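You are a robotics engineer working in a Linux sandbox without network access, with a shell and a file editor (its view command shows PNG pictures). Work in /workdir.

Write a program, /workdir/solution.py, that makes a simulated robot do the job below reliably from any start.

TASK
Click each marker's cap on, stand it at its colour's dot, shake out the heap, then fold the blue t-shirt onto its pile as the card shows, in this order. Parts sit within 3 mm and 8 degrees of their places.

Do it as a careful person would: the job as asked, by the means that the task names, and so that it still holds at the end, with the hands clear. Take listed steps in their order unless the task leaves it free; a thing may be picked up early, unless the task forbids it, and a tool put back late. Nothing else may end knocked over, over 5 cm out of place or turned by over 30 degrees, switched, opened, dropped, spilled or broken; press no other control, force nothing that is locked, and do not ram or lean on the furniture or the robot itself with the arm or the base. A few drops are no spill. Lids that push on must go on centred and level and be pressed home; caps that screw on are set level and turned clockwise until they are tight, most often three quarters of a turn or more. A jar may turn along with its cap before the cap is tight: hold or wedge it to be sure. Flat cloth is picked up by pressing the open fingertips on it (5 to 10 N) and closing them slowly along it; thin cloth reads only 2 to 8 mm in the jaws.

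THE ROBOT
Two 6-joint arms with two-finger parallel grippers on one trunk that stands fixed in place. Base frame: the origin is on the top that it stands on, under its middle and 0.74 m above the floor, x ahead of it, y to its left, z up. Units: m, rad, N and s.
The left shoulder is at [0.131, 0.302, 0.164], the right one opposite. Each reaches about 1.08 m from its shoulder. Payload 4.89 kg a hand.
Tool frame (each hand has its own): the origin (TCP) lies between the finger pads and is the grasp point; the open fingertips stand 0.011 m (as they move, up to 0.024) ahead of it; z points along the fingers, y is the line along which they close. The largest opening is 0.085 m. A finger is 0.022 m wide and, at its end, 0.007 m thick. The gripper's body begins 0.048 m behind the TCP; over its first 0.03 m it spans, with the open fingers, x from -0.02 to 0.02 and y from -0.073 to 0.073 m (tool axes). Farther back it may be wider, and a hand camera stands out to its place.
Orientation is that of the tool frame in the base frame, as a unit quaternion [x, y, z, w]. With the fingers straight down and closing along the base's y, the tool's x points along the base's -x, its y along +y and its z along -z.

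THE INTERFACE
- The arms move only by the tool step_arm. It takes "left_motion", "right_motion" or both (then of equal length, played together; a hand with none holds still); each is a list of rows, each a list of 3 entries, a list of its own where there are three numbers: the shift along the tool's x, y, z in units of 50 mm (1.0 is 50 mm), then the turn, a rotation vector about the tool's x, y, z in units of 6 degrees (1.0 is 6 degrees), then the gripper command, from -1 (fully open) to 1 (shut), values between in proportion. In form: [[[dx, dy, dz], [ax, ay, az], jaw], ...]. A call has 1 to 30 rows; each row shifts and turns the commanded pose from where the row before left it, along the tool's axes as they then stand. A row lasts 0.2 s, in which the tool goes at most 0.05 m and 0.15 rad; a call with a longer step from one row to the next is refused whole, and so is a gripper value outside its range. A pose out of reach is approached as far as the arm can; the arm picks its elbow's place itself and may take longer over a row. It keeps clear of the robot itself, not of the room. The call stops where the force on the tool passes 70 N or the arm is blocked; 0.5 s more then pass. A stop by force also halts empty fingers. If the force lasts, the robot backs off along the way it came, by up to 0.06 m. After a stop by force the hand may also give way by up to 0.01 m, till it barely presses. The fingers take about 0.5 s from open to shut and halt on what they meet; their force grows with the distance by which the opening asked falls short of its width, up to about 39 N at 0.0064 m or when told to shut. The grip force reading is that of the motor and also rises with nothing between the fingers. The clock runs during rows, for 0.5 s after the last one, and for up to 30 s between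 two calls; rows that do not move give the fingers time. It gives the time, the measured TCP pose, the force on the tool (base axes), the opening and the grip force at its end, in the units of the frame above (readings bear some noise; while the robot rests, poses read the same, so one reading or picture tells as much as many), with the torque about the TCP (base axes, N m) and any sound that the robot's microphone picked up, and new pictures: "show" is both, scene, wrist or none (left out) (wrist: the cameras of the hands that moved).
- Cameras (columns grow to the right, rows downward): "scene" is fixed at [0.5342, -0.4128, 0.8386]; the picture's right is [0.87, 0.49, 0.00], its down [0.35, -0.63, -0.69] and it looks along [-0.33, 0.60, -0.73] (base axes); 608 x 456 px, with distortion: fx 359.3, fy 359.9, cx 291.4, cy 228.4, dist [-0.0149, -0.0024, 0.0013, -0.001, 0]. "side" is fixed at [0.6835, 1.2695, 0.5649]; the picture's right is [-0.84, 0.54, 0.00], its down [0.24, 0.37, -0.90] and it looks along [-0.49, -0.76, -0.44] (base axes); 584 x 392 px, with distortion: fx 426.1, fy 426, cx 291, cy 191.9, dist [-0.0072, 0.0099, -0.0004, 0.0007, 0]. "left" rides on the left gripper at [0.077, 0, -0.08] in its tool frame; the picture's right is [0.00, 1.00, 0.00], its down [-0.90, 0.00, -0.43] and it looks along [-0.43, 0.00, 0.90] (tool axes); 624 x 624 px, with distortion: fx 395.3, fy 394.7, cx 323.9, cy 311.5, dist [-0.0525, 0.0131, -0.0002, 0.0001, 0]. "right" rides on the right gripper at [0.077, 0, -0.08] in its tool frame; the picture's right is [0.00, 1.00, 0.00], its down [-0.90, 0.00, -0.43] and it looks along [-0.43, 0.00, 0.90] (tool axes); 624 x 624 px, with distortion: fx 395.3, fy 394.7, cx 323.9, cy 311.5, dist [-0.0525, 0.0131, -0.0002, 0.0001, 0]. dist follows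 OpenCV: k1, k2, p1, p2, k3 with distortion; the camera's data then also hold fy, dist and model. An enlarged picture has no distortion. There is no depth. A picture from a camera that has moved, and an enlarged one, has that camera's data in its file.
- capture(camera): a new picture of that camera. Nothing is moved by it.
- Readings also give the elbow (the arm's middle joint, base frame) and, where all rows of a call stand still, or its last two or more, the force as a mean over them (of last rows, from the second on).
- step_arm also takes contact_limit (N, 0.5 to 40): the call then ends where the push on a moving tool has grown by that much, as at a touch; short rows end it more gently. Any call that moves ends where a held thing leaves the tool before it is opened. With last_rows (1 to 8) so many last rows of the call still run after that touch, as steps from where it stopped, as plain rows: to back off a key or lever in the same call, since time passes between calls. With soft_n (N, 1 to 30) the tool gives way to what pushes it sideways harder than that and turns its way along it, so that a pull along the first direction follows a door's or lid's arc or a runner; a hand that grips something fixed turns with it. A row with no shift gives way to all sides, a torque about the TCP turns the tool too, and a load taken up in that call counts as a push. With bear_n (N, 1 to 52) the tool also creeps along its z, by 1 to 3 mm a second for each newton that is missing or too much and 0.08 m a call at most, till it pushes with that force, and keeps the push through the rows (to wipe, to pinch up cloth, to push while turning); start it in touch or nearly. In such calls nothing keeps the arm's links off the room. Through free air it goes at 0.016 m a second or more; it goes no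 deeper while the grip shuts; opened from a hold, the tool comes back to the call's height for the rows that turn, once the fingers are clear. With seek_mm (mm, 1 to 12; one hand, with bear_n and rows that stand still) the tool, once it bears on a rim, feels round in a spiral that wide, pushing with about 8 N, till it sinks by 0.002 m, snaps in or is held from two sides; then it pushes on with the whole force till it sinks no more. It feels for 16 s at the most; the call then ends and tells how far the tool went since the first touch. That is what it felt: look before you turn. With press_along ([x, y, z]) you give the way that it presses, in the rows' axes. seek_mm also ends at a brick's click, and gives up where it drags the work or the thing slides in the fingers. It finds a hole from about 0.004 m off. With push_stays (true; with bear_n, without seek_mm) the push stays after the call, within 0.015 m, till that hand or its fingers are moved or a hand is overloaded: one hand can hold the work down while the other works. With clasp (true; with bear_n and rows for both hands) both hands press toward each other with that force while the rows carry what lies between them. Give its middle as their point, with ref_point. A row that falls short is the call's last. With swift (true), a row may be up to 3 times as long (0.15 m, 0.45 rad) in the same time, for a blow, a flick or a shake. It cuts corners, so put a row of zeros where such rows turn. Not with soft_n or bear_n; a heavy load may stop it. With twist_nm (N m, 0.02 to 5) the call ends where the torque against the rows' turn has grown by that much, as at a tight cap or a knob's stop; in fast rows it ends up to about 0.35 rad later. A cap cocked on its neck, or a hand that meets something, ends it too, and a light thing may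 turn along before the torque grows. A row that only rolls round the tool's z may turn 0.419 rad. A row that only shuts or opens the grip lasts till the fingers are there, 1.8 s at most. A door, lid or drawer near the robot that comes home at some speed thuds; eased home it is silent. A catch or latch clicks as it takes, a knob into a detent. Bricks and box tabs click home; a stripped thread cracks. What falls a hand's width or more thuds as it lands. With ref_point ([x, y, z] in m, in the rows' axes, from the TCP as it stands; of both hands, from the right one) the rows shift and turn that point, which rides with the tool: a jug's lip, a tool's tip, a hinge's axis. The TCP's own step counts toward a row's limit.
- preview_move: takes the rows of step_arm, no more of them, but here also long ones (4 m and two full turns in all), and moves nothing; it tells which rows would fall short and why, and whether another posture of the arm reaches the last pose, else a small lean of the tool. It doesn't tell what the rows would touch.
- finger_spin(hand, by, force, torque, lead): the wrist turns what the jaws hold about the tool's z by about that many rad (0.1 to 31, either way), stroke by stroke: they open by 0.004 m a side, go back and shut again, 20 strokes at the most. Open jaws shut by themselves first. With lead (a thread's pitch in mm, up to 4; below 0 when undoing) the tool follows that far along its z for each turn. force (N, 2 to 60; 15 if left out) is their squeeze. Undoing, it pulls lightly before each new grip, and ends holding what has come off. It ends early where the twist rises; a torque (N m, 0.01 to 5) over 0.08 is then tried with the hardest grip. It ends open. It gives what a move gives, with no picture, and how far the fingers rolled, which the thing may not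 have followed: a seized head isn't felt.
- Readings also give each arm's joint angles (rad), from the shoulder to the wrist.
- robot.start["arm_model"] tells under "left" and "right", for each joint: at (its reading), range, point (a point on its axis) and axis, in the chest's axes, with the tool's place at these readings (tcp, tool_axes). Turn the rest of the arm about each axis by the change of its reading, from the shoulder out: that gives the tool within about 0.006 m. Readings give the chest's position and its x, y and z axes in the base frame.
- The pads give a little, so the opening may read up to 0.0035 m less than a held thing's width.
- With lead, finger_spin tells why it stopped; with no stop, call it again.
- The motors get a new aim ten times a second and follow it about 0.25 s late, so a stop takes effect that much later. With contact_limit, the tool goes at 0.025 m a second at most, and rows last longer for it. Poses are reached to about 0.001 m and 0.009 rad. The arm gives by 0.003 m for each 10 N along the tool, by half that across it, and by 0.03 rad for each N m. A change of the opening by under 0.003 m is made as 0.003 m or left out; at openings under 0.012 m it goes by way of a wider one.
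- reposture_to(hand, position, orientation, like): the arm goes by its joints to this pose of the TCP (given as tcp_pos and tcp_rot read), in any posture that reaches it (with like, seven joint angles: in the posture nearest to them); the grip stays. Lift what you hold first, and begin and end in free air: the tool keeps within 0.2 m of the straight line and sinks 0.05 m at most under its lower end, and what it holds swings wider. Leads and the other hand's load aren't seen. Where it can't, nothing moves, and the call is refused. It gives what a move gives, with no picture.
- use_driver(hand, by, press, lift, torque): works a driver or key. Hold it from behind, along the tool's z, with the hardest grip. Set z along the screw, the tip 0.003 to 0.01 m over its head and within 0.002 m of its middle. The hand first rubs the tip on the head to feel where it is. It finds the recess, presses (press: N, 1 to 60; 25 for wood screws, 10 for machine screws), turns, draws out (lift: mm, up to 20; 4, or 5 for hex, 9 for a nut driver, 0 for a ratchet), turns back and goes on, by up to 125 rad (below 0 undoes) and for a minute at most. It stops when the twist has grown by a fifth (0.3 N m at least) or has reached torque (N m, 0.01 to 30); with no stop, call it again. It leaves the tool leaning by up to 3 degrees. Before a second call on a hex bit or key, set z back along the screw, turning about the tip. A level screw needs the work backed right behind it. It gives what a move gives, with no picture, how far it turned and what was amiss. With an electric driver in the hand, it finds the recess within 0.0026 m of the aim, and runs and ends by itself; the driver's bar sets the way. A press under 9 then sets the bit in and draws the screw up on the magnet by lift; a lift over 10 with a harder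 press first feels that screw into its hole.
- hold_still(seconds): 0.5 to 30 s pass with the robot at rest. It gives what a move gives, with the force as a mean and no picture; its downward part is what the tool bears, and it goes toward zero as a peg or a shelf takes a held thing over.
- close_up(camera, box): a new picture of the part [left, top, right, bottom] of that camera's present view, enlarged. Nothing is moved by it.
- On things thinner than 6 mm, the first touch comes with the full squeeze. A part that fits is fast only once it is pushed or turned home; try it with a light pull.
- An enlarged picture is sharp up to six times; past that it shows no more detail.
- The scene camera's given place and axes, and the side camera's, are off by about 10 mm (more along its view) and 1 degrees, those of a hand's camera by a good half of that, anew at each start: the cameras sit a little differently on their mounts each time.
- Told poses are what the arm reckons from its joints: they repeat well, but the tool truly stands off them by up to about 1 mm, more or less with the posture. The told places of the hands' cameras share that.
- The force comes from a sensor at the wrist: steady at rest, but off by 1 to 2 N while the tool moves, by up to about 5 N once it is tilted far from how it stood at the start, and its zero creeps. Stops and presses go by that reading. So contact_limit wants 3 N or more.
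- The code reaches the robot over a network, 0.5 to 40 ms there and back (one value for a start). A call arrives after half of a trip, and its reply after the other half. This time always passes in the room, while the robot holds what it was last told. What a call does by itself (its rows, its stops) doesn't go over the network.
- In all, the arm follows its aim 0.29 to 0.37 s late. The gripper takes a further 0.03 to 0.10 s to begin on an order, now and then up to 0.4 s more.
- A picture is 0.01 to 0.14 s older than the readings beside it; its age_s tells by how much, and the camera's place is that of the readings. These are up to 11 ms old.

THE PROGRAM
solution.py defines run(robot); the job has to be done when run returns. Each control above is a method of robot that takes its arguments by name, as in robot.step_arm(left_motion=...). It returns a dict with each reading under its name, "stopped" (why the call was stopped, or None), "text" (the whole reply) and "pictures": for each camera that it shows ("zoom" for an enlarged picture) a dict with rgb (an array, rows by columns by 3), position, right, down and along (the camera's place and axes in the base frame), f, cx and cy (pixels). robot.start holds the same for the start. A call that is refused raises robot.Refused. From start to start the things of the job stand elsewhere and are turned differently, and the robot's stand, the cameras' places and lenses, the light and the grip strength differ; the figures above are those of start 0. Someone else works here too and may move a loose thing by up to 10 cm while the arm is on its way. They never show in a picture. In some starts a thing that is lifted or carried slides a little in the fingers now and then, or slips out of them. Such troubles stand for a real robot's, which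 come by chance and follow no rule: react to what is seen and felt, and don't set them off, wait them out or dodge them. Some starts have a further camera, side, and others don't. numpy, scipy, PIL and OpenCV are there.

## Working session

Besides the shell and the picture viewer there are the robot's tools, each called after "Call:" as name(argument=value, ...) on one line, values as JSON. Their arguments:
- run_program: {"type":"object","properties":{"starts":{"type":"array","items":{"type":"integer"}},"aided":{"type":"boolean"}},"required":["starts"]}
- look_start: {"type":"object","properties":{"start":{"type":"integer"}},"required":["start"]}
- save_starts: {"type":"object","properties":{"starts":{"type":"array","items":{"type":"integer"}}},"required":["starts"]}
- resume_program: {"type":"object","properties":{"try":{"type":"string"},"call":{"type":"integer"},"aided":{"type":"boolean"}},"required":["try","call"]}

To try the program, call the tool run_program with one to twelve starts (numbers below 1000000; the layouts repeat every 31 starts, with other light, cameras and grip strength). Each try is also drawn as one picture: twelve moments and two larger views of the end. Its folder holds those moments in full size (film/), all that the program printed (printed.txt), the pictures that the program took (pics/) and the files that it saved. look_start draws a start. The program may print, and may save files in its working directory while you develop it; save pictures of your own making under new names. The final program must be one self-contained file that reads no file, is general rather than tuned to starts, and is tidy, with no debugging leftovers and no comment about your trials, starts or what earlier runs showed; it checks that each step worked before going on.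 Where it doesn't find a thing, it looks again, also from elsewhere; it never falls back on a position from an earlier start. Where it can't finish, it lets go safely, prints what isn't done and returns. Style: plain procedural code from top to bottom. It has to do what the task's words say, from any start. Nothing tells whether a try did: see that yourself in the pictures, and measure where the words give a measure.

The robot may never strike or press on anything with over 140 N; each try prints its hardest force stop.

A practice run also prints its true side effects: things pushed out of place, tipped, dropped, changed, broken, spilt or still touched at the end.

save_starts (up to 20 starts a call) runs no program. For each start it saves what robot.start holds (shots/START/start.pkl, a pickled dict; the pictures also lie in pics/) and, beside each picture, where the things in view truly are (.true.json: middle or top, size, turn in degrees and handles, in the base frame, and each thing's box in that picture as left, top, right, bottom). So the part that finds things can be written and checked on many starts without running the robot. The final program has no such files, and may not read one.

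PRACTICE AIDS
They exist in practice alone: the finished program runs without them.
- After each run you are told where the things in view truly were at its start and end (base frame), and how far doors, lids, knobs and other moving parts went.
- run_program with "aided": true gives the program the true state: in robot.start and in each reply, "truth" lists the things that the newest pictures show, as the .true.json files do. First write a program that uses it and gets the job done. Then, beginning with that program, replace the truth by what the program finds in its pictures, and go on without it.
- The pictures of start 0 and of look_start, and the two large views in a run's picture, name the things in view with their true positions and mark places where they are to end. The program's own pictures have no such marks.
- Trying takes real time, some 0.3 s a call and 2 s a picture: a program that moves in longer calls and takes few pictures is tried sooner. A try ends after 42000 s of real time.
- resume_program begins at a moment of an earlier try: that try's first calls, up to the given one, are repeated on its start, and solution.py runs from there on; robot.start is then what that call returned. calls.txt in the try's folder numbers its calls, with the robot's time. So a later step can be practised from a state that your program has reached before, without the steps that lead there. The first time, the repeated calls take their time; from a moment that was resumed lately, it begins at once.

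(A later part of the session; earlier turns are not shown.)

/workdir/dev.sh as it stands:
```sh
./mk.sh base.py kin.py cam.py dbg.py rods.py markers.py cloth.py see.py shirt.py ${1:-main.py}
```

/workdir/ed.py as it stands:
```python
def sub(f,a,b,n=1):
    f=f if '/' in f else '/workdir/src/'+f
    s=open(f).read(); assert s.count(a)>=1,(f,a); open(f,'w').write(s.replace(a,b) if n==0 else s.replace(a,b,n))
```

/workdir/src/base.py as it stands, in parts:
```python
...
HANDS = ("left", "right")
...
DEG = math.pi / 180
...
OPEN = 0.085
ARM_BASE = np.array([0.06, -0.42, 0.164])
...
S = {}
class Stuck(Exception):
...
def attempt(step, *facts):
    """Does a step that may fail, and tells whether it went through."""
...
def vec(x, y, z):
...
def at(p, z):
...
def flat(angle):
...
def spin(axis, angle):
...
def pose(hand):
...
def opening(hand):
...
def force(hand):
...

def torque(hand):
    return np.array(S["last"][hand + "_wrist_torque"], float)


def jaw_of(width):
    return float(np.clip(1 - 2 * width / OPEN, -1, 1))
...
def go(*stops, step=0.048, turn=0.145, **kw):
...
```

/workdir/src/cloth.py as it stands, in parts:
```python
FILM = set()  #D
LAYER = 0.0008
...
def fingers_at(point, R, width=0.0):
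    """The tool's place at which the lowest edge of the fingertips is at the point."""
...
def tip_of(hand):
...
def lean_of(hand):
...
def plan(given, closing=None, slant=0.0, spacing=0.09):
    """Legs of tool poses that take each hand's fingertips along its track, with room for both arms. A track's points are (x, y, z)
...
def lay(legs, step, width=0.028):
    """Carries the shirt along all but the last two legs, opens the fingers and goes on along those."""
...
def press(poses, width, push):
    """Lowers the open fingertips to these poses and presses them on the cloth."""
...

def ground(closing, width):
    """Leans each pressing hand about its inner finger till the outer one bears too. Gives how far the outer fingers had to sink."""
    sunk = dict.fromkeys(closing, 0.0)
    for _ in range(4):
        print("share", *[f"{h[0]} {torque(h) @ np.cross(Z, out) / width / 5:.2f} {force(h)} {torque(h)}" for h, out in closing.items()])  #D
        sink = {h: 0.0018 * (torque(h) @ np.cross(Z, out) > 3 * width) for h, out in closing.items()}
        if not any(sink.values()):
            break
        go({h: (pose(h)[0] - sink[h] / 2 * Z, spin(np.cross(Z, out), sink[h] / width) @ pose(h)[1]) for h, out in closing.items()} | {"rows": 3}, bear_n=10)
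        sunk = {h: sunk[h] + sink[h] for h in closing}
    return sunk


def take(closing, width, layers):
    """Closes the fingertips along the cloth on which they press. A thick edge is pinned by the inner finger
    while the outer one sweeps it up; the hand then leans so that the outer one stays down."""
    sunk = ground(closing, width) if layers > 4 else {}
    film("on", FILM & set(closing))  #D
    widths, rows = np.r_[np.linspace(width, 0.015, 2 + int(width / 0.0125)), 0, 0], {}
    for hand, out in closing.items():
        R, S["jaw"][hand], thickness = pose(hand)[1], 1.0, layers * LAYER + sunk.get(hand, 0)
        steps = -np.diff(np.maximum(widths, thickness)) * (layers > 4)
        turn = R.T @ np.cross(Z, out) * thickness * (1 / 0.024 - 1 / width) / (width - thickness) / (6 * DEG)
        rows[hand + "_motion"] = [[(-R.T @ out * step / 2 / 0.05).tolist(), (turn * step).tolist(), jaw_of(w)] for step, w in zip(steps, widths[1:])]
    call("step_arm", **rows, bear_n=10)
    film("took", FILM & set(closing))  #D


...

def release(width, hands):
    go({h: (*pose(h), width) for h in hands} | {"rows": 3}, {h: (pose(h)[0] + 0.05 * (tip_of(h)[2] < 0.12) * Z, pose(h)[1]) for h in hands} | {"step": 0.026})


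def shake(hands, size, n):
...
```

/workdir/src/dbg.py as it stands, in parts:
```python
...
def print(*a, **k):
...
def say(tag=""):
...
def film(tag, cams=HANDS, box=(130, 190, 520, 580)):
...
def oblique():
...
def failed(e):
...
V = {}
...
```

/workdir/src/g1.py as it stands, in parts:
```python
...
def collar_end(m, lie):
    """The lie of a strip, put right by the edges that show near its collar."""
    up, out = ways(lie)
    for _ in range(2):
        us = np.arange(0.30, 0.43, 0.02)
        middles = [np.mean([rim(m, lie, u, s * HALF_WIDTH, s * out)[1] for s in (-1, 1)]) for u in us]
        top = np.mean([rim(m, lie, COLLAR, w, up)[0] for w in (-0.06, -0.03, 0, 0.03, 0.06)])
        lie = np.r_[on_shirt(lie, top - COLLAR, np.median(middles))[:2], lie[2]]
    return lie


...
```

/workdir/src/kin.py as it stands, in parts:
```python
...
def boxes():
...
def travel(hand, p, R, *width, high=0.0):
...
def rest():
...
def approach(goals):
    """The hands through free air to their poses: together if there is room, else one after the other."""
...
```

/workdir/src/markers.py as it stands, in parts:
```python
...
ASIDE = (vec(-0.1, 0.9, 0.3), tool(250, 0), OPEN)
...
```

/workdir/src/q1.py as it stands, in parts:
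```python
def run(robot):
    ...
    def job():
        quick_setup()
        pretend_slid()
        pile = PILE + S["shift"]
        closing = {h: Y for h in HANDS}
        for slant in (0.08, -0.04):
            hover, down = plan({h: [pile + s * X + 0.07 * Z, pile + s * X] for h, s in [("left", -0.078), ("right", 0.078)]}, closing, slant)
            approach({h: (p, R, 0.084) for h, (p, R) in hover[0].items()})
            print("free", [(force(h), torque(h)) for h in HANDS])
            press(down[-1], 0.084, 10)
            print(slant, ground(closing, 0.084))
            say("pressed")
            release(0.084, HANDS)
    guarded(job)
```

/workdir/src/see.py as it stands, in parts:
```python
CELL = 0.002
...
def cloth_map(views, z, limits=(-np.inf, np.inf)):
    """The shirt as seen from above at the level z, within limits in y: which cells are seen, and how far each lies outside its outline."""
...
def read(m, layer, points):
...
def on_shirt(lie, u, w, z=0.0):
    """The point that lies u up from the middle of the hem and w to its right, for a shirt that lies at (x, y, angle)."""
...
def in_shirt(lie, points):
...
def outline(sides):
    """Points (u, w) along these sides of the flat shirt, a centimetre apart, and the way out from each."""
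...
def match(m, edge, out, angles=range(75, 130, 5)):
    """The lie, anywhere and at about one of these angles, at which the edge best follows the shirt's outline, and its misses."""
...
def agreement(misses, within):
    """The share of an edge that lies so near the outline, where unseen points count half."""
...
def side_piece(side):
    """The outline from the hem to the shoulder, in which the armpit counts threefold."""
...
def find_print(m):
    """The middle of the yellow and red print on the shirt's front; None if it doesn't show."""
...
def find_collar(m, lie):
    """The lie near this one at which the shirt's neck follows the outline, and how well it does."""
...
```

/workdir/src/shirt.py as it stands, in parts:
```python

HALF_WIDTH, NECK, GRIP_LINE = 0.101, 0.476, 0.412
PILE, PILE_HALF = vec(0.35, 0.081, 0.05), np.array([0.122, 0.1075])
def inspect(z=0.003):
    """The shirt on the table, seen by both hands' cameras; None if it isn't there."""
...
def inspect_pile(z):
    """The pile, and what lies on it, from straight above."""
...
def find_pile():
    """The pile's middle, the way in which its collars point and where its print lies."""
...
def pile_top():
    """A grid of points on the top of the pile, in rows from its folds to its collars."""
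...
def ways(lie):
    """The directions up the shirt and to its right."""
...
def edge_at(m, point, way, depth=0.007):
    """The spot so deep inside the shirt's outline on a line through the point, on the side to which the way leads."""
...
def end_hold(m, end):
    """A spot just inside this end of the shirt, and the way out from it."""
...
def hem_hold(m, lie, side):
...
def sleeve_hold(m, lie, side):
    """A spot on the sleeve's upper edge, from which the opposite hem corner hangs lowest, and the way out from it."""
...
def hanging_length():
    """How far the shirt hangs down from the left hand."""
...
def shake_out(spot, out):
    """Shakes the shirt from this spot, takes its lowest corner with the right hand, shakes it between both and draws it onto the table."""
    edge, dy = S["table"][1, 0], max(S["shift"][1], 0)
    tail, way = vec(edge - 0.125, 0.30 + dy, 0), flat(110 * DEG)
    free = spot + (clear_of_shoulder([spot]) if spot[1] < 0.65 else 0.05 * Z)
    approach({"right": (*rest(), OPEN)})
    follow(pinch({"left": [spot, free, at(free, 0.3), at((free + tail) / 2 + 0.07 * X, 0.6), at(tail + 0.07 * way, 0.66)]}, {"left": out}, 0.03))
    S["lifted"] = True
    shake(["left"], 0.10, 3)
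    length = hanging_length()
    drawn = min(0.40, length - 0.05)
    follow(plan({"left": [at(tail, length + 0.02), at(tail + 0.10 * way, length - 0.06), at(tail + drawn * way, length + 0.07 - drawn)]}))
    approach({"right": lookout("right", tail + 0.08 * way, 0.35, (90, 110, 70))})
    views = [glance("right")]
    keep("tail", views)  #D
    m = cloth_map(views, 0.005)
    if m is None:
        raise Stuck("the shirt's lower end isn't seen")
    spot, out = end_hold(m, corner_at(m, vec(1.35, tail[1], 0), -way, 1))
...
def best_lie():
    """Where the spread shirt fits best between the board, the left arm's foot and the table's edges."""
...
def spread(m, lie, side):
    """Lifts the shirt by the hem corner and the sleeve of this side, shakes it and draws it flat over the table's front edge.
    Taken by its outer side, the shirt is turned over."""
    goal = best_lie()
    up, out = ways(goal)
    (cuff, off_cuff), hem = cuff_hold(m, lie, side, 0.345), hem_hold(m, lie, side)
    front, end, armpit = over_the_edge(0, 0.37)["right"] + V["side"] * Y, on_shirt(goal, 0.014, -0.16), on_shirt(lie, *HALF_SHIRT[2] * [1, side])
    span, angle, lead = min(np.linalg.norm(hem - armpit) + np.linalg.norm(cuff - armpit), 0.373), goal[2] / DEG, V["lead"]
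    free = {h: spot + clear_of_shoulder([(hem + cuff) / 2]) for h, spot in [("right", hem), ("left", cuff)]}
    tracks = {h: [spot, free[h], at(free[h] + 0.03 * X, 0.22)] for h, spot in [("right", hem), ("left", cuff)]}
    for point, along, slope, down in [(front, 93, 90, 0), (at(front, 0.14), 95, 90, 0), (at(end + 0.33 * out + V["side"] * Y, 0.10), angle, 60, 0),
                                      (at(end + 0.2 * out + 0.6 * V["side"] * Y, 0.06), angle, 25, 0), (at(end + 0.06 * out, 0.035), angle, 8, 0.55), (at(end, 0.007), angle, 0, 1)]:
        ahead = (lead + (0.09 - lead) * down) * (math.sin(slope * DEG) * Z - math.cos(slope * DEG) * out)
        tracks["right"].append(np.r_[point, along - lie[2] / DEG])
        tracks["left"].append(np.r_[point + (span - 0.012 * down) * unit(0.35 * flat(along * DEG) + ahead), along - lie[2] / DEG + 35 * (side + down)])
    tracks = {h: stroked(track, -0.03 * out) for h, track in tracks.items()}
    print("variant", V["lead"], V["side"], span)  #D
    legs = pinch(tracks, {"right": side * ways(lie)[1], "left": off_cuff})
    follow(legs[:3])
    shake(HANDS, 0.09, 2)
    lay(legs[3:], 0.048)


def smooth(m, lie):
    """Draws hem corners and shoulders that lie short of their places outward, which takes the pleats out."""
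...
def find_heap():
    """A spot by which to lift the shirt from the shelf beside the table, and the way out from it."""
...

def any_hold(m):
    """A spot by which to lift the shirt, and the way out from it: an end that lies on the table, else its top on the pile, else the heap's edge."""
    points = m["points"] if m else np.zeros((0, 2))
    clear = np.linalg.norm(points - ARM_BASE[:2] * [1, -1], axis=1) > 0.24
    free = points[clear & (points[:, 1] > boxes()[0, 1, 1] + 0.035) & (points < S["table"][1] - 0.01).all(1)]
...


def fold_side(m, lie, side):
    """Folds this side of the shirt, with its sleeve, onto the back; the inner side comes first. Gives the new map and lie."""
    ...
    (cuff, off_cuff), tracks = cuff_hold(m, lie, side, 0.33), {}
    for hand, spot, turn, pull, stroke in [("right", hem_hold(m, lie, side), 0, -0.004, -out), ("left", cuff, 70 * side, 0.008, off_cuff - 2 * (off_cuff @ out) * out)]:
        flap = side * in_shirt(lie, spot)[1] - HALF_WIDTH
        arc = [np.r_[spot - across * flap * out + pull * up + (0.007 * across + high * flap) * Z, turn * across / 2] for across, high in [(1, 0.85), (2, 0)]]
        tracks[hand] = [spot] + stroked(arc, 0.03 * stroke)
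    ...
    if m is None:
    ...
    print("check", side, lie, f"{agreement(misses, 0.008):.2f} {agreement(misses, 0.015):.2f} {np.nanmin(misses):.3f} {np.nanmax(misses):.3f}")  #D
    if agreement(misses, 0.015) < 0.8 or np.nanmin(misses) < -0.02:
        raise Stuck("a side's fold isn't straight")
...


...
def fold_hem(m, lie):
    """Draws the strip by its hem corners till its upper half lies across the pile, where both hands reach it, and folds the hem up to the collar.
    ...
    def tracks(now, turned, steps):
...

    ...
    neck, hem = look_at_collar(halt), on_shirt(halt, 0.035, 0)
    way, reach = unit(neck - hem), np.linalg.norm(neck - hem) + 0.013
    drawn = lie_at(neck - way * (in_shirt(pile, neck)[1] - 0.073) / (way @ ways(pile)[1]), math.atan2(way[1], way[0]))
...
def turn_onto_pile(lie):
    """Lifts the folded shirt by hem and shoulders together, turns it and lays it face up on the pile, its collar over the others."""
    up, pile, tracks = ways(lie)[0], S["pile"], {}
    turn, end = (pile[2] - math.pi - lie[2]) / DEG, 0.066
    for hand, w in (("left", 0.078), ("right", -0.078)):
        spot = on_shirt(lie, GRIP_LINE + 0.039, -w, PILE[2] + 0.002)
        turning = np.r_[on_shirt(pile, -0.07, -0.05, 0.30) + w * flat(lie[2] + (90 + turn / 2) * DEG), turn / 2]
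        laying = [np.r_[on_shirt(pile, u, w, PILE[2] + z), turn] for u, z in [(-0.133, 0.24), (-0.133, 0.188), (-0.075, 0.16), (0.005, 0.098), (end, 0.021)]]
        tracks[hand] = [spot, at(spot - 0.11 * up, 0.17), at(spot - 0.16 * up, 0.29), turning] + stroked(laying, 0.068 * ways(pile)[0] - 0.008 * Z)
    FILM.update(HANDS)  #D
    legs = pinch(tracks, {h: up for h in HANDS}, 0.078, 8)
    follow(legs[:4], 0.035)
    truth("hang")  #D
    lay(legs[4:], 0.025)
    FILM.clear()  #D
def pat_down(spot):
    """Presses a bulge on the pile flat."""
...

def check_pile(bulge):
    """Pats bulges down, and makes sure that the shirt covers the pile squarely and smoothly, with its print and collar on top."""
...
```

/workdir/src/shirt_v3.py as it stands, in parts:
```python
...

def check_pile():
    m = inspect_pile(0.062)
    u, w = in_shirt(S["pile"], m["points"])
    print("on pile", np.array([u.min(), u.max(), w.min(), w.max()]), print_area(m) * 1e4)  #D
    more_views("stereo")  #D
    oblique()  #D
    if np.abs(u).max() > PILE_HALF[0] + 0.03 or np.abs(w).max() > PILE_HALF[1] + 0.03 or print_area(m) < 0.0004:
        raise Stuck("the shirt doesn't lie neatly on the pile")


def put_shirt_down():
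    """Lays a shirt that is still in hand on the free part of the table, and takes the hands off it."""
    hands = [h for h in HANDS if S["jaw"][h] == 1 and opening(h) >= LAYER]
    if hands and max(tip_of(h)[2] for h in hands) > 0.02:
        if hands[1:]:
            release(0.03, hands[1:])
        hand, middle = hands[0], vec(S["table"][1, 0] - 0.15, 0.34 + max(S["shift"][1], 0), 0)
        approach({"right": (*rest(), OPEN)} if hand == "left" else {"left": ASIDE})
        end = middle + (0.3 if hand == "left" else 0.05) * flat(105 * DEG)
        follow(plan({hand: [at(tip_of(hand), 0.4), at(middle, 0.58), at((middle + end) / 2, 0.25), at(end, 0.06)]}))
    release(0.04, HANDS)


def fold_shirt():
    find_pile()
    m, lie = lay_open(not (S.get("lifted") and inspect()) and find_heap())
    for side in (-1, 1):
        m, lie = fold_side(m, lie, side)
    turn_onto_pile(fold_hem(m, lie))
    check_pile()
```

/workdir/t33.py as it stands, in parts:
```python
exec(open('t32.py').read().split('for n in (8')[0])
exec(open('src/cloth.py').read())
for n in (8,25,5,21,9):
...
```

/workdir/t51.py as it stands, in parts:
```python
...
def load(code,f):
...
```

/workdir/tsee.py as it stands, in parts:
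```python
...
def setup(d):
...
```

```bash
cd /workdir && python - <<'E'
from ed import sub
s=open('src/cloth.py').read()
a,b=s.index('def ground('),s.index('def take(')
s=s[:a]+'''def ground(closing, width):
    """Leans each pressing hand about its inner finger till the outer one bears too. Gives how far the outer fingers had to sink."""
    sunk, sink = dict.fromkeys(closing, 0.0), dict.fromkeys(closing, 0.0)
    for _ in range(5):
        leaned = {h: (pose(h)[0] - sink[h] / 2 * Z, spin(np.cross(Z, out), sink[h] / width) @ pose(h)[1]) for h, out in closing.items()}
        go(leaned | {"rows": 3}, bear_n=10, push_stays=True)
        print("share", *[f"{h[0]} {torque(h) @ np.cross(Z, out) / width / 5:.2f} {force(h)} {torque(h)} {pose(h)[0][2]:.4f} {pose(h)[1][2, 1] * width:.4f}" for h, out in closing.items()])  #D
        sunk = {h: sunk[h] + sink[h] for h in closing}
        sink = {h: 0.0018 * (torque(h) @ np.cross(Z, out) > 3 * width) for h, out in closing.items()}
        if not any(sink.values()):
            break
    return sunk


'''+s[b:]
open('src/cloth.py','w').write(s)
sub('q1.py','''            say("pressed")''','''            say("pressed")
            take(closing, 0.084, 8)
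            say("took")''')
E
./dev.sh q1.py
```

```text
(no output)
```

Call:
run_program(starts=[1], aided=true)

```text
start 1: the program ran to its end; ended at 64 s after 38 calls; force stops 0; side effects: none; picture: runs/076_start1/film.png
truly, at the start (base frame, m): red marker middle [0.34, -0.121, 0.017], turned 104.0 degrees; yellow marker middle [0.45, -0.121, 0.017], turned 104.0 degrees; green marker middle [0.285, -0.121, 0.017], turned 104.0 degrees; purple marker middle [0.395, -0.121, 0.017], turned 104.0 degrees; red marker cap middle [0.175, -0.004, 0.018], turned 82.0 degrees; yellow marker cap middle [0.137, -0.036, 0.018], turned -166.0 degrees; green marker cap middle [0.228, -0.165, 0.019], turned 161.0 degrees; purple marker cap middle [0.03, -0.103, 0.01], turned -60.0 degrees; blue t-shirt middle [0.052, 0.956, -0.005], its own corners (two of the hem, then the upper outer ends) [[0.037, 0.877, -0.038], [0.029, 0.954, -0.039], [0.152, 0.96, -0.039], [-0.028, 0.905, -0.037]], the middle of its top edge [0.116, 1.041, -0.038], 17% lying open; folded blue t-shirt middle [0.35, 0.081, 0.04], turned 91.0 degrees; folded blue t-shirt middle [0.342, 0.076, 0.019], turned 89.0 degrees; class board middle [0.285, -0.002, 0.011], turned 90.0 degrees
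truly, at the end (base frame, m): red marker middle [0.34, -0.14, 0.017], turned 105.0 degrees; yellow marker middle [0.448, -0.139, 0.017], turned 107.0 degrees; green marker middle [0.28, -0.139, 0.017], turned 108.0 degrees; purple marker middle [0.395, -0.14, 0.017], turned 105.0 degrees; red marker cap middle [0.175, -0.004, 0.019], turned 82.0 degrees; yellow marker cap middle [0.137, -0.036, 0.019], turned -165.0 degrees; green marker cap middle [0.228, -0.165, 0.019], turned 161.0 degrees; purple marker cap middle [0.03, -0.103, 0.01], turned -60.0 degrees; blue t-shirt middle [0.052, 0.956, -0.005], its own corners (two of the hem, then the upper outer ends) [[0.037, 0.877, -0.038], [0.029, 0.954, -0.039], [0.152, 0.96, -0.039], [-0.028, 0.905, -0.037]], the middle of its top edge [0.116, 1.041, -0.038], 17% lying open; folded blue t-shirt middle [0.351, 0.041, 0.04], turned 87.0 degrees; folded blue t-shirt middle [0.343, 0.045, 0.019], turned 86.0 degrees; class board middle [0.285, -0.003, 0.011], turned 90.0 degrees; marker block middle [0.127, 0.107, 0.029], turned 90.0 degrees
```

```bash
cd /workdir && tail -n 24 runs/076*/log.txt | cut -c1-250
```

```text
free [(array([-0.6,  0.2,  0. ]), array([-0.01, -0.07,  0.  ])), (array([-0.3,  0.1, -0.1]), array([-0.01,  0.  ,  0.  ]))]
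share l 0.02 [-0.3  0.2  0.1] [-0.01 -0.03  0.  ] 0.0651 -0.0069 r -0.17 [1.5 0.7 2.4] [ 0.07  0.02 -0.03] 0.0647 0.0062
0.08 {'left': 0.0, 'right': 0.0}
[pressed] t=41.0 wall=33 | l [0.272, 0.082, 0.065] F[-0.3, 0.2, 0.1] w0.0853 | r [0.42, 0.081, 0.065] F[1.5, 0.7, 2.4] w0.0853
share l -1.12 [-2.5  2.2  8.9] [0.47 0.1  0.04] 0.0585 -0.0059 r -0.36 [1.4 0.4 3.7] [ 0.15 -0.05 -0.06] 0.0612 0.0060
[took] t=44.9 wall=44 | l [0.272, 0.044, 0.069] F[-1.3, 3.4, 3.2] w0.0000 | r [0.421, 0.045, 0.071] F[0.6, 4.9, 5.7] w0.0000
free [(array([1. , 0.1, 0.7]), array([-0.02,  0.13, -0.01])), (array([ 0.1,  0.2, -0.2]), array([-0.03,  0.04, -0.02]))]
share l -0.02 [0.  0.  0.8] [0.01 0.   0.  ] 0.0647 0.0037 r 0.24 [0.5 0.5 1.9] [-0.1   0.    0.01] 0.0637 -0.0034
-0.04 {'left': 0.0, 'right': 0.0}
[pressed] t=53.7 wall=56 | l [0.271, 0.081, 0.065] F[0.0, 0.0, 0.8] w0.0848 | r [0.419, 0.08, 0.064] F[0.5, 0.5, 1.9] w0.0844
share l 0.83 [-0.5 -1.1  6.8] [-0.35  0.08 -0.01] 0.0570 0.0029 r 0.50 [1.4 0.2 3.7] [-0.21 -0.05  0.07] 0.0602 -0.0032
share l 0.88 [-1.6 -1.2  7.4] [-0.37  0.06 -0.02] 0.0553 0.0010 r 0.93 [ 1.5 -1.7  8. ] [-0.39 -0.14  0.05] 0.0588 -0.0027
share l 0.24 [-0.9  0.  12.6] [-0.1   0.09 -0.02] 0.0548 -0.0003 r 1.02 [ 1.6 -1.1  7.9] [-0.43  0.01  0.07] 0.0575 -0.0005
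share l -0.12 [-1.5  0.1  9.4] [ 0.05  0.11 -0.02] 0.0549 0.0000 r 0.29 [ 0.7 -0.8 12.8] [-0.12 -0.07 -0.03] 0.0577 0.0001
[took] t=61.4 wall=73 | l [0.272, 0.077, 0.064] F[-2.6, -2.7, 8.1] w0.0556 | r [0.42, 0.078, 0.066] F[-0.7, -5.2, 8.2] w0.0556
```

```bash
cd /workdir && cat > t59.py <<'E'
import re,glob,sys,numpy as np
rows=[]
for r in sys.argv[1:]:
  for f in sorted(glob.glob(f'runs/{r}*/log.txt')):
    for l in open(f):
        if m:=re.match(r'\[pinch (.*) cost',l):
            for h,t in re.findall(r'([lr])\[\s*\S+\s+(\S+?)\]',m[1]):
                q=re.search(r'\| '+h+r' (\[.*?\]) F(\[.*?\]) w([\d.]+)',l); p,F,w=eval(q[1]),eval(q[2]),float(q[3]); t=np.radians(float(t))
                tip=p[2]-0.0235*np.cos(t)-0.011*abs(np.sin(t))
                rows.append((f[5:-8],h,round(np.degrees(t)/15)*15,tip,F[2],w))
import collections
by=collections.defaultdict(list)
for r in rows:
    if abs(r[3])<0.02: by[r[1],r[2]].append(r[3:])
for k,v in sorted(by.items()):
    v=np.array(v); print(k,len(v),'tip',np.percentile(v[:,0]*1e3,[10,50,90]).round(1),'F',np.percentile(v[:,1],[10,50,90]).round(1))
print([ (r[0],r[1],r[2],round(r[3]*1e3,1),r[4],r[5]) for r in rows if r[5]<0.0014])
print([ (r[1],round(r[3]*1e3),r[4],round(r[5]*1e4)) for r in rows if r[3]>0.03])
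E
python t59.py 069 070 073 074 | sed 's/np.float64//g'; diff <(sed -n '/^def press/,/^def slide/p' src/cloth_v4.py) <(sed -n '/^def press/,/^def slide/p' src/cloth.py); diff <(sed -n '/^def press/,/^def slide/p' src/cloth_v6.py) <(sed -n '/^def press/,/^def slide/p' src/cloth.py)
```

```text
('l', -30) 8 tip [1.1 2.1 2.2] F [ 3.8  6.3 20.2]
('l', -15) 10 tip [1.5 2.5 2.5] F [ 9.7 10.  10.6]
('l', 0) 35 tip [2.5 2.5 4.5] F [ 3.8  9.9 11.8]
('l', 15) 107 tip [1.5 2.5 3.5] F [ 9.2 10.2 11.4]
('l', 30) 10 tip [2.  2.1 2.1] F [11.  11.4 14.1]
('l', 45) 37 tip [1.6 1.6 2.6] F [ 8.3 12.8 14.6]
('l', 60) 4 tip [1.5 2.2 2.2] F [14.1 14.4 15.5]
('r', -30) 5 tip [1.1 2.1 2.7] F [10.3 11.2 12. ]
('r', -15) 27 tip [1.5 1.5 3.5] F [ 9.5 10.  11.2]
('r', 0) 23 tip [2.5 3.3 4.5] F [ 9.2 10.  11. ]
('r', 15) 120 tip [1.5 2.5 3.5] F [ 9.4 10.2 11.1]
('r', 30) 77 tip [1.1 2.1 3.1] F [ 9.5 10.8 11.9]
('r', 45) 8 tip [ 1.4  2.8 18.6] F [10.8 12.3 14.6]
[('069_start0', 'r', 30, (2.1), 11.1, 0.0), ('069_start11', 'r', 45, (2.8), 11.7, 0.0012), ('069_start11', 'l', 45, (1.6), 8.2, 0.0), ('069_start11', 'r', 45, (2.8), 12.4, 0.0012), ('069_start11', 'l', 45, (3.6), 0.5, 0.0), ('069_start11', 'r', 45, (2.8), 12.2, 0.0012), ('069_start11', 'l', 45, (1.6), 10.5, 0.0012), ('069_start2', 'l', 45, (1.6), 8.3, 0.0), ('069_start2', 'l', 45, (2.6), 9.7, 0.0), ('069_start2', 'l', 45, (2.6), 8.3, 0.0), ('069_start22', 'r', 15, (1.5), 10.3, 0.0), ('069_start25', 'l', 45, (1.6), 13.7, 0.0007), ('069_start25', 'l', 45, (1.6), 13.4, 0.0013), ('069_start5', 'r', 30, (2.1), 10.1, 0.0), ('069_start5', 'l', 45, (1.6), 10.0, 0.0), ('070_start19', 'r', -15, (2.5), 9.8, 0.0), ('070_start2', 'l', 45, (1.6), 12.1, 0.0), ('070_start2', 'l', 45, (1.6), 9.2, 0.0), ('070_start2', 'l', 45, (1.6), 8.7, 0.0), ('070_start2',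 'l', 45, (3.6), 1.0, 0.0), ('070_start2', 'l', 45, (1.6), 12.7, 0.0004), ('070_start6', 'r', 0, (3.5), 10.8, 0.0003), ('070_start8', 'r', 45, (18.6), 15.6, 0.0), ('070_start8', 'r', 45, (18.6), 14.1, 0.0), ('070_start8', 'r', 45, (18.6), 14.0, 0.0), ('073_start3', 'l', 45, (1.6), 13.0, 0.0012), ('073_start4', 'l', 0, (-36.5), 10.5, 0.0), ('074_start4', 'l', 0, (-36.5), 9.6, 0.0)]
[('l', 58, 7.8, 80), ('r', 54, 8.6, 64), ('l', 60, 7.5, 84), ('r', 57, 7.5, 75), ('l', 60, 10.3, 77), ('r', 57, 8.7, 68), ('l', 58, 6.7, 76), ('r', 58, 8.5, 64), ('l', 58, 7.7, 79), ('r', 57, 7.7, 72), ('l', 56, 8.0, 81), ('r', 56, 9.3, 81), ('l', 56, 5.9, 81), ('r', 56, 7.6, 70), ('l', 58, 8.6, 80), ('r', 57, 6.5, 84), ('l', 56, 6.8, 80), ('r', 54, 7.8, 80), ('l', 58, 8.1, 85), ('r', 55, 8.7, 68), ('l', 56, 5.5, 53), ('r', 56, 6.9, 81), ('l', 56, 7.0, 81), ('r', 55, 6.4, 75), ('l', 58, 6.1, 76), ('r', 57, 7.0, 76), ('l', 56, 6.1, 84), ('r', 55, 6.9, 67), ('l', 56, 7.4, 64), ('r', 56, 6.5, 67), ('l', 56, 6.1, 84), ('r', 57, 6.5, 69), ('l', 58, 7.2, 85), ('r', 56, 8.4, 68)]
0a1,7
> def press(poses, width, push):
>     """Lowers the open fingertips to these poses and presses them on the cloth."""
>     go(*({h: (p + 0.011 / R[2, 2] * R[:, 2] + above * Z, R, width) for h, (p, R) in poses.items()} | {"step": step} for above, step in [(0.016, 0.035), (0, 0.009)]))
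>     go({h: pose(h) for h in poses} | {"rows": 3}, bear_n=push)
> 
> 
> def slide(moves):
0a1,7
> def press(poses, width, push):
>     """Lowers the open fingertips to these poses and presses them on the cloth."""
>     go(*({h: (p + 0.011 / R[2, 2] * R[:, 2] + above * Z, R, width) for h, (p, R) in poses.items()} | {"step": step} for above, step in [(0.016, 0.035), (0, 0.009)]))
>     go({h: pose(h) for h in poses} | {"rows": 3}, bear_n=push)
> 
> 
> def slide(moves):
```

```bash
cd /workdir && python - <<'E'
from ed import sub
sub('base.py','''def torque(hand):
    return np.array(S["last"][hand + "_wrist_torque"], float)


''','')
sub('cloth.py','''    go({h: pose(h) for h in poses} | {"rows": 3}, bear_n=push)
''','''    unloaded, short = {h: force(h) for h in poses}, list(poses)
    for _ in range(3):
        go({h: pose(h) for h in short} | {"rows": 3}, bear_n=push)
        print("press", *[f"{h[0]} {(unloaded[h] - force(h)) @ pose(h)[1][:, 2]:.1f} {tip_of(h)[2]:.4f}" for h in short])  #D
        short = [h for h in short if (unloaded[h] - force(h)) @ pose(h)[1][:, 2] < 0.55 * push]
        if not short:
            break
''')
s=open('src/cloth.py').read()
a,b=s.index('def ground('),s.index('def release(')
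s=s[:a]+'''def gather(poses, width):
    """Presses the fingertips on the cloth and closes them along it."""
    press(poses, width, 10)
    go(*({h: (*pose(h), gap) for h in poses} for gap in np.r_[np.linspace(width, 0.015, 4)[1:], 0, 0]), bear_n=10)


def sweep_up(poses, width, closing):
    """Pins a thick edge with the inner fingers while the outer ones skim along and sweep it up; for that the hands lean more as they close."""
    def closed_to(gap, above=0.0):
        lean, stop = min(0.0098 / (gap + 0.007), 0.27), {}
        for hand, (p, R) in poses.items():
            out = closing[hand]
            tips = p - fingers_at(np.zeros(3), R) - (width - gap) / 2 * out + (above + (gap / 2 + 0.007) * lean) * Z
            R = spin(np.cross(Z, out), lean + R[2, 1] * np.sign(R[:, 1] @ out)) @ R
            stop[hand] = fingers_at(tips, R, gap), R, gap * (gap > 0.01)
        return stop

    go(closed_to(width, 0.025), closed_to(width) | {"step": 0.009})
    say("on")  #D
    film("on", FILM & set(closing))  #D
    go(*map(closed_to, np.r_[np.linspace(width, 0.015, 8)[1:], 0.007, 0.007]), bear_n=10)
    film("took", FILM & set(closing))  #D


def pinch(tracks, closing, width=0.028, layers=2):
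    """Pinches so many layers at the cloth's edge, at the first point of each hand's track, and farther in if it gets too few.
    The fingers close along the given ways out of the cloth. Gives the legs that are planned from there on."""
    hover, down, *legs = plan({h: [t[0] + 0.07 * Z] + t for h, t in tracks.items()}, closing, (layers > 2) * layers / 60)
    approach({h: (p, R, width) for h, (p, R) in hover[0].items()})
    for farther in (0, 0.004, 0.009):
        poses = {h: (down[-1][h][0] - farther * out, down[-1][h][1]) for h, out in closing.items()}
        if farther:
            release(0.02, closing)
        if layers > 4:
            sweep_up(poses, width, closing)
        else:
            gather(poses, width + farther)
        say("pinch " + " ".join(f"{h[0]}{lean_of(h).round()}" for h in tracks) + f" cost {S['plan cost']:.0f}")  #D
        closing = {h: out for h, out in closing.items() if opening(h) < (0.65 * layers + 0.4) * LAYER}
        if not closing:
            return legs
    raise Stuck("the fingers didn't get hold of the shirt")


'''+s[b:]
open('src/cloth.py','w').write(s)

# shirt.py
sub('shirt.py','HALF_WIDTH, NECK, GRIP_LINE = 0.101, 0.476, 0.412','HALF_WIDTH, NECK, GRIP_LINE = 0.099, 0.476, 0.406')
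sub('shirt.py','''    shake(["left"], 0.10, 3)
    length = hanging_length()
''','''    for _ in range(2):
        shake(["left"], 0.10, 3)
        length = hanging_length()
        if length > 0.42:
            break
''')
sub('shirt.py','["right"] + V["side"] * Y, on_shirt','["right"] + 0.025 * Y, on_shirt')
sub('shirt.py','''    span, angle, lead = min(np.linalg.norm(hem - armpit) + np.linalg.norm(cuff - armpit), 0.373), goal[2] / DEG, V["lead"]''','''    span, angle = min(np.linalg.norm(hem - armpit) + np.linalg.norm(cuff - armpit), 0.373), goal[2] / DEG''')
sub('shirt.py','0.33 * out + V["side"] * Y','0.33 * out + 0.025 * Y')
sub('shirt.py','0.2 * out + 0.6 * V["side"] * Y','0.2 * out + 0.015 * Y')
sub('shirt.py','(lead + (0.09 - lead) * down)','(0.11 * down - 0.02)')
sub('shirt.py','''    print("variant", V["lead"], V["side"], span)  #D\n''','')
sub('shirt.py','''    for hand, spot, turn, pull, stroke in [("right", hem_hold(m, lie, side), 0, -0.004, -out), ("left", cuff, 70 * side, 0.008, off_cuff - 2 * (off_cuff @ out) * out)]:
        flap = side * in_shirt(lie, spot)[1] - HALF_WIDTH
''','''    for hand, spot, crease, turn, pull, stroke in [("right", hem_hold(m, lie, side), HALF_WIDTH - 0.005, 0, -0.004, -out),
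                                                   ("left", cuff, HALF_WIDTH + 0.004, 70 * side, 0.008, off_cuff - 2 * (off_cuff @ out) * out)]:
        flap = side * in_shirt(lie, spot)[1] - crease
''')
sub('shirt.py','agreement(misses, 0.015) < 0.8 or','agreement(misses, 0.015) < 0.75 + 0.05 * side or')
sub('shirt.py','np.linalg.norm(neck - hem) + 0.013','(np.linalg.norm(neck - hem) + 0.447) / 2')
sub('shirt.py','''    turn, end = (pile[2] - math.pi - lie[2]) / DEG, 0.066
''','''    turn = (pile[2] - math.pi - lie[2]) / DEG
''')
sub('shirt.py','GRIP_LINE + 0.039, -w, PILE[2] + 0.002)','GRIP_LINE + 0.042, -w, PILE[2] + 0.001)')
sub('shirt.py','[(-0.133, 0.24), (-0.133, 0.188), (-0.075, 0.16), (0.005, 0.098), (end, 0.021)]','[(-0.135, 0.24), (-0.135, 0.183), (-0.078, 0.157), (0.001, 0.096), (0.061, 0.021)]')
sub('shirt.py','0.068 * ways(pile)[0] - 0.008 * Z)','V["stroke"][0] * ways(pile)[0] + V["stroke"][1] * Z)')
sub('shirt.py','{h: up for h in HANDS}, 0.078, 8)','{h: up for h in HANDS}, 0.084, 8)')
sub('shirt.py','lay(legs[4:], 0.025)','lay(legs[4:], 0.025, V["stroke"][2])')
E
sed -n 1,110p src/cam.py | grep -n -A22 "def lookout"; grep -n "^ASIDE\|^PARK" src/cam.py src/kin.py src/rods.py src/markers.py; cat fake.py
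```

```text
src/markers.py:4:PARK = {"left": (vec(0.34, 0.72, 0.32), tool(180, 0)), "right": (vec(0.50, -0.30, 0.30), tool(180, 0))}
src/markers.py:5:ASIDE = (vec(-0.1, 0.9, 0.3), tool(250, 0), OPEN)
import pickle, json, glob, numpy as np, math
from scipy.spatial.transform import Rotation as Rot
class Fake:
    """kinematic dry run"""
    class Refused(Exception): pass
    def __init__(s,n=0,G=None):
        s.start=pickle.load(open(f'shots/{n}/start.pkl','rb')); s.G=G
        T={}
        for f in glob.glob(f'shots/{n}/pics/*.true.json'):
            for t in json.load(open(f))['things']: T[t['name']+str(t['centre'])]=t
        s.start['truth']=list(T.values())
        s.r=dict(s.start); s.n=0; s.hook=None; s.thick=0.0188
    def step_arm(s,left_motion=None,right_motion=None,swift=False,**kw):
        r=dict(s.r); s.n+=1; G=s.G
        M={h:m for h,m in (('left',left_motion),('right',right_motion)) if m}
        n=len(list(M.values())[0]); assert n<=30 and all(len(m)==n for m in M.values())
        P={h:np.array(r[h+'_tcp_pos'],float) for h in ('left','right')}; R={h:Rot.from_quat(r[h+'_tcp_rot']).as_matrix() for h in P}
        worst={}
        if kw.get('contact_limit')==3 and len(M)==2: n=min(n,14)
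        for k in range(n):
            for h in M:
                d,a,j=M[h][k]; m=3 if swift else 1
                assert np.linalg.norm(d)<=1.0001*m,(d,)
                assert np.linalg.norm(a)*math.radians(6)<=0.1501*m or (abs(a[0])+abs(a[1])<1e-6 and abs(a[2])*math.radians(6)<0.419),(a,)
                old=G['arm'](h,P[h],R[h])[0]
                P[h]=P[h]+R[h]@np.array(d)*0.05; R[h]=R[h]@Rot.from_rotvec(np.array(a)*math.radians(6)).as_matrix()
                if abs(G['arm'](h,P[h],R[h])[0]-old)>1: print('!! roll wrap',s.n,h,k)
                r[h+'_gripper_width']=max(s.thick,(1-j)/2*0.085)
            for h in M:
                o=G['OTHER'][h]
                for key,v in dict(gaps=G['gaps'](*G['arm'](h,P[h],R[h])[1:]),other=G['apart'](G['arm'](h,P[h],R[h])[2],G['arm'](o,P[o],R[o])[2])).items():
                    if v<worst.get((h,key),(0.004,))[0]: worst[(h,key)]=(round(float(v),3),k)
        for h in M:
            r[h+'_tcp_pos']=P[h].round(4).tolist(); r[h+'_tcp_rot']=Rot.from_matrix(R[h]).as_quat().tolist()
        if worst: print(f'!! call {s.n} ({n} rows) close',worst,{h:P[h].round(2).tolist() for h in M})
        r['time']=round(r['time']+0.2*n+0.5,1); r['stopped']='touch' if kw.get('contact_limit')==3 and len(M)==2 else None; r['text']='click'; s.r=r
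        return r
    def hold_still(s,seconds):
        s.r=dict(s.r); s.r['time']+=seconds; return s.r
    def capture(s,camera):
        camera=camera
        return dict(pictures={camera:s.start["pictures"]["left"]},truth=s.start['truth'],stopped=None)
    def close_up(s,camera,box):
        return dict(pictures={'zoom':s.start['pictures'][camera]},stopped=None)
```

```bash
cd /workdir && cat > t60.py <<'E'
from tsee import *
exec(open('src/shirt.py').read(),G); globals().update(G)
for f in sorted(glob.glob('runs/069*/v*_strip.pkl')+glob.glob('runs/07[03]*/v*_strip.pkl')):
    d=pickle.load(open(f,'rb')); setup(d); m=cloth_map(d['views'],0.005)
    e,o=outline([1,-1]); e=np.clip(e,[-1,-0.1],[1,0.1]); o[np.abs(e[:,1])>=0.1]=np.c_[0*e[:,1],np.sign(e[:,1])][np.abs(e[:,1])>=0.1]
    lie,miss=match(m,e,o); seen,ms=find_collar(m,lie)
    sides=[[in_shirt(lie, edge_at(m, on_shirt(lie, u, s * HALF_WIDTH), s * ways(lie)[1], 0))[1] for s in (-1, 1)] for u in (0.03,0.2,0.32,0.425)]
    print(f[5:-14],np.array(in_shirt(lie,on_shirt(seen,NECK,0))),np.array(in_shirt(lie,d['truth']['neck'])),f"{ms:.4f}",(np.array(sides)*1e3).round().astype(int).tolist())
for a,b in [('074_start13/v08','074_start13/v09'),('074_start6/v07','074_start6/v08'),('074_start6/v08','074_start6/v09')]:
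    ms=[]
    for x in (a,b):
        d=pickle.load(open(glob.glob(f'runs/{x}_*')[0],'rb')); setup(d); ms.append(cloth_map(d['views'],0.003))
    print((ms[0]['body']^ms[1]['body']).sum()*CELL**2, ndimage.binary_erosion(ms[0]['body']^ms[1]['body']).sum()*CELL**2)
E
python t60.py
```

```text
069_start0 [ 0.467 -0.002] [ 0.473 -0.003] 0.0018 [[-101, 101], [-98, 98], [-94, 96], [-90, 88]]
069_start15 [ 0.47  -0.004] [ 0.472 -0.004] 0.0017 [[-91, 98], [-98, 97], [-96, 96], [-90, 99]]
069_start5 [ 0.467 -0.01 ] [ 0.469 -0.009] 0.0019 [[-96, 98], [-100, 99], [-95, 97], [-90, 96]]
069_start7 [0.467 0.004] [0.474 0.005] 0.0022 [[-97, 99], [-100, 99], [-99, 97], [-93, 100]]
070_start11 [0.467 0.004] [0.471 0.006] 0.0019 [[-100, 101], [-100, 98], [-93, 95], [-86, 96]]
070_start16 [0.467 0.002] [0.471 0.004] 0.0020 [[-93, 94], [-100, 98], [-98, 97], [-97, 96]]
070_start19 [ 0.466 -0.015] [ 0.465 -0.015] 0.0024 [[-99, 96], [-96, 97], [-94, 95], [-97, 94]]
070_start2 [ 0.458 -0.003] [ 0.459 -0.005] 0.0024 [[-94, 92], [-100, 98], [-93, 97], [-84, 96]]
070_start21 [0.455 0.002] [0.462 0.005] 0.0018 [[-92, 92], [-97, 101], [-88, 98], [-98, 90]]
070_start23 [ 0.473 -0.001] [0.472 0.   ] 0.0023 [[-98, 97], [-100, 97], [-93, 95], [-87, 97]]
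070_start25 [0.467 0.014] [0.473 0.01 ] 0.0021 [[-94, 91], [-95, 96], [-89, 95], [-86, 98]]
073_start12 [0.466 0.007] [0.469 0.008] 0.0022 [[-97, 96], [-99, 98], [-98, 99], [-95, 91]]
073_start13 [0.44  0.014] [ 0.46  -0.009] 0.0031 [[-98, 97], [-99, 99], [-97, 96], [-92, 89]]
073_start27 [ 0.464 -0.01 ] [ 0.468 -0.008] 0.0025 [[-95, 93], [-98, 97], [-96, 93], [-98, 85]]
073_start29 [ 0.464 -0.004] [ 0.469 -0.002] 0.0012 [[-100, 94], [-97, 100], [-94, 93], [-97, 96]]
073_start3 [ 0.464 -0.004] [ 0.466 -0.007] 0.0021 [[-97, 91], [-97, 100], [-98, 98], [-93, 92]]
073_start30 [0.466 0.007] [0.472 0.008] 0.0019 [[-98, 97], [-99, 100], [-99, 98], [-98, 96]]
073_start4 [ 0.462 -0.021] [ 0.467 -0.022] 0.0021 [[-97, 98], [-95, 96], [-88, 94], [-93, 96]]
0.000332 0.0
0.000332 0.0
0.00036399999999999996 0.0
```

```bash
cd /workdir && python - <<'E'
from ed import sub
sub('shirt.py','HALF_WIDTH, NECK, GRIP_LINE = 0.099,','HALF_WIDTH, NECK, GRIP_LINE = 0.1,')
sub('shirt.py','HALF_WIDTH - 0.005, 0,','HALF_WIDTH - 0.004, 0,')
s=open('src/shirt.py').read()
a,b=s.index('def any_hold('),s.index('def fold_side(')
s=s[:a]+'''def any_hold(m, heading):
    """A spot by which to lift the shirt, and the way out from it: its end toward the heading if it lies on the table,
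    else its fold on the pile, else the heap's edge."""
    points = m["points"] if m else np.zeros((0, 2))
    clear = np.linalg.norm(points - ARM_BASE[:2] * [1, -1], axis=1) > 0.24
    free = points[clear & (points[:, 1] > boxes()[0, 1, 1] + 0.035) & (points < S["table"][1] - 0.01).all(1)]
    if len(free) * CELL ** 2 > 0.003:
        return end_hold(m, at(free[(free @ flat(S["dice"].normal(heading, 15) * DEG)[:2]).argmax()], 0))
    if S.get("lifted"):
        top = pile_top().reshape(-1, 3)
        covered = top[top[:, 2] > PILE[2] + 0.005]
        if len(covered) > 0.12 * len(top):
            corner = covered[(covered @ flat(S["pile"][2] - S["dice"].normal(135, 20) * DEG)).argmax()]
            return at(corner, PILE[2] + 0.008), -ways(S["pile"])[0]
    return find_heap()


'''+s[b:]
a=s.index('def check_pile(')
s=s[:a]+'''def check_pile():
    """Pats bulges down, and makes sure that the shirt covers the pile squarely and smoothly, with its print and collar on top."""
    m = inspect_pile(0.062)
    shown, beyond = find_print(m), (np.abs(in_shirt(S["pile"], m["points"])).max(1) - PILE_HALF).max()
    u, w = in_shirt(S["pile"], m["points"])  #D
    print("on pile", np.array([u.min(), u.max(), w.min(), w.max()]), shown is not None and shown - S["print"])  #D
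    oblique()  #D
    if shown is None or np.abs(shown - S["print"]).max() > 0.025 or beyond > 0.02:
        raise Stuck("the shirt doesn't lie face up and square on the pile")
    for pats in (3, 2, 1, 0):
        top = pile_top()
        heights, level = top[..., 2], np.median(top[..., 2])
        print("heights", level, heights.max(), np.unravel_index(heights.argmax(), heights.shape), "low", np.percentile(heights[:-25], 3), "collar", heights[-20:, 50:-50].mean())  #D
        if heights.max() - level < 0.0135 or not pats:
            break
        pat_down(top[heights == heights.max()][0])
    inspect_pile(0.062)  #D
    if np.percentile(heights[:-25], 3) < PILE[2] or heights.max() - level > 0.02 or heights[-20:, 50:-50].mean() > level:
        raise Stuck("the shirt doesn't lie smoothly on the pile")


def put_shirt_down():
    """Drapes a shirt that is still in hand on the free part of the table."""
    hand = next((h for h in HANDS if S["jaw"][h] == 1 and opening(h) > LAYER / 2 and tip_of(h)[2] > 0.07), None)
    release(0.03, [h for h in HANDS if h != hand])
    if hand:
        middle = vec(S["table"][1, 0] - 0.15, 0.33 + 0.7 * max(S["shift"][1], 0), 0)
        end = middle + (0.3 if hand == "left" else 0.03) * flat(105 * DEG)
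        attempt(approach, {"right": (*rest(), OPEN)} if hand == "left" else {"left": ASIDE})
        for z in (0.58, 0.48, 0.38, 0.25):
            if attempt(lambda: go(*sum(plan({hand: [at(tip_of(hand), max(tip_of(hand)[2], z - 0.15)), at(middle, z), at(end, 0.06)]}), []))):
                return
        travel(hand, at(middle, 0.2), pose(hand)[1])


def flatness(m):
    """The shirt's lie, the share of its outline that is where it belongs if it lies spread face down, and the widest miss."""
    edge, out = outline([1, -1])
    lie, misses = match(m, edge, out)
    misses = misses[~np.isnan(misses) & (on_shirt(lie, *edge.T)[:, :2] < S["table"][1] + 0.015).all(1)]
    face_down = find_print(m) is None and abs(lie[2] / DEG - 100) < 15
    return lie, face_down * (np.abs(misses) < 0.01).sum() / max(len(misses), 100), misses.max(initial=0)


def next_steps(m, done):
    """The steps that would bring the shirt on, the best first, from how it lies and from what was done; each comes with what it has to know."""
    if m:
        lie, share, widest = flatness(m)
        print("open", lie, best_lie(), f"{share:.2f} print {9.0 * (find_print(m) is not None)}", *[f"| {s} {l[2] / DEG:.0f} {agreement(e, 0.013):.2f}" for s in (1, -1) for l, e in [match(m, *side_piece(s))]])  #D
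        if share > max(0.85, 0.91 - 0.01 * done.count(spread)):
            yield fold, m, lie
        if share > 0.58 + 0.15 * len(list(itertools.takewhile(smooth.__eq__, done[::-1]))) and widest < 0.07:
            yield smooth, m, lie
        for side in (1, -1) * (list(itertools.takewhile(shake_out.__ne__, done[::-1])).count(spread) < 5):
            lie, misses = match(m, *side_piece(side))
            if agreement(misses, 0.013) > 0.73 - 0.05 * side and 80 < lie[2] / DEG < 116:
                yield spread, m, lie, side
        lie, misses, side = max(((*match(m, *side_piece(side), range(0, 360, 5)), side) for side in (1, -1)), key=lambda found: agreement(found[1], 0.013))
        print("any", side, lie, agreement(misses, 0.013))  #D
        if agreement(misses, 0.013) > 0.75:
            yield shake_out, *sleeve_hold(m, lie, side)


def fold(m, lie):
    for side in (-1, 1):
        m, lie = fold_side(m, lie, side)
    neck, miss = find_collar(m, lie)
    if miss < 0.0028 and abs(in_shirt(lie, on_shirt(neck, NECK, 0))[1]) > 0.018:
        raise Stuck("the collar isn't in the middle")
    find_pile()
    turn_onto_pile(fold_hem(m, lie))
    check_pile()


def fold_shirt():
    """Shakes the heap out, spreads the shirt and folds it; after each step it looks at what the shirt needs next.
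    A step that has left the shirt as it was isn't tried again."""
    find_pile()
    m, done, in_vain, began = None, [], [], S["last"]["time"]
    while S["last"]["time"] < began + V["time"] and len(in_vain) < 10:
        try:
            before, m = m, inspect() if done else None
            if bool(m) != bool(before) or m and (m["body"] ^ before["body"]).sum() * CELL ** 2 > 0.0015:
                in_vain = []
            untried = (found for found in next_steps(m, done) if found[0] not in in_vain)
            step, *facts = next(untried, None) or (shake_out, *any_hold(m, 295 if done[-1:] == [shake_out] else 50))
            done, in_vain = done + [step], in_vain + [step]
            S["tag"] = {shake_out: "diag", spread: "flat", smooth: "flatter", fold: "x"}[step]  #D
            step(*facts)
            if step is fold:
                return
        except Stuck as trouble:
            print(f"Setback: {trouble}.")
            failed(trouble)  #D
            S["tag"] = "stuck"  #D
            in_vain.append(None)
            attempt(put_shirt_down)
            attempt(release, 0.04, HANDS)
    raise Stuck("the shirt isn't folded")
'''
open('src/shirt.py','w').write(s)
E
python -c "
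def f(): pass
def g(): pass
print(f.__eq__(g), bool(f.__eq__(g)), f.__ne__(g), f.__ne__(f))"; cat t55.py
```

```text
NotImplemented True NotImplemented False
from tsee import *
D=pickle.load(open('tmp/odd.pkl','rb'))
for f,d,m in D:
    setup(d); t=d['truth']; out=[]
    for ang,sides in [(range(75,130,5),(1,)),(range(75,130,5),(-1,)),(range(0,360,5),(1,-1))]:
        a,s,lie=max(((agreement(mi,0.013),s,l) for s in sides for l,mi in [match(m,*side_piece(s),ang)]),key=lambda x:x[0])
        e=min(np.linalg.norm(on_shirt(lie,0.359,0.274*s)[:2]-np.array(c[:2])) for c in t['own_corners'][2:])
        h=min(np.linalg.norm(on_shirt(lie,0,0.17*s)[:2]-np.array(c[:2])) for c in t['own_corners'][:2])
        out.append(f"{a:.2f} {s:2} {lie[2]/DEG:3.0f} {'ok ' if e<0.06 else 'BAD'} {h*100:2.0f}")
    print(f"{f[5:-4].replace('start',''):18}",' | '.join(out))<string>:4: DeprecationWarning: NotImplemented should not be used in a boolean context
```

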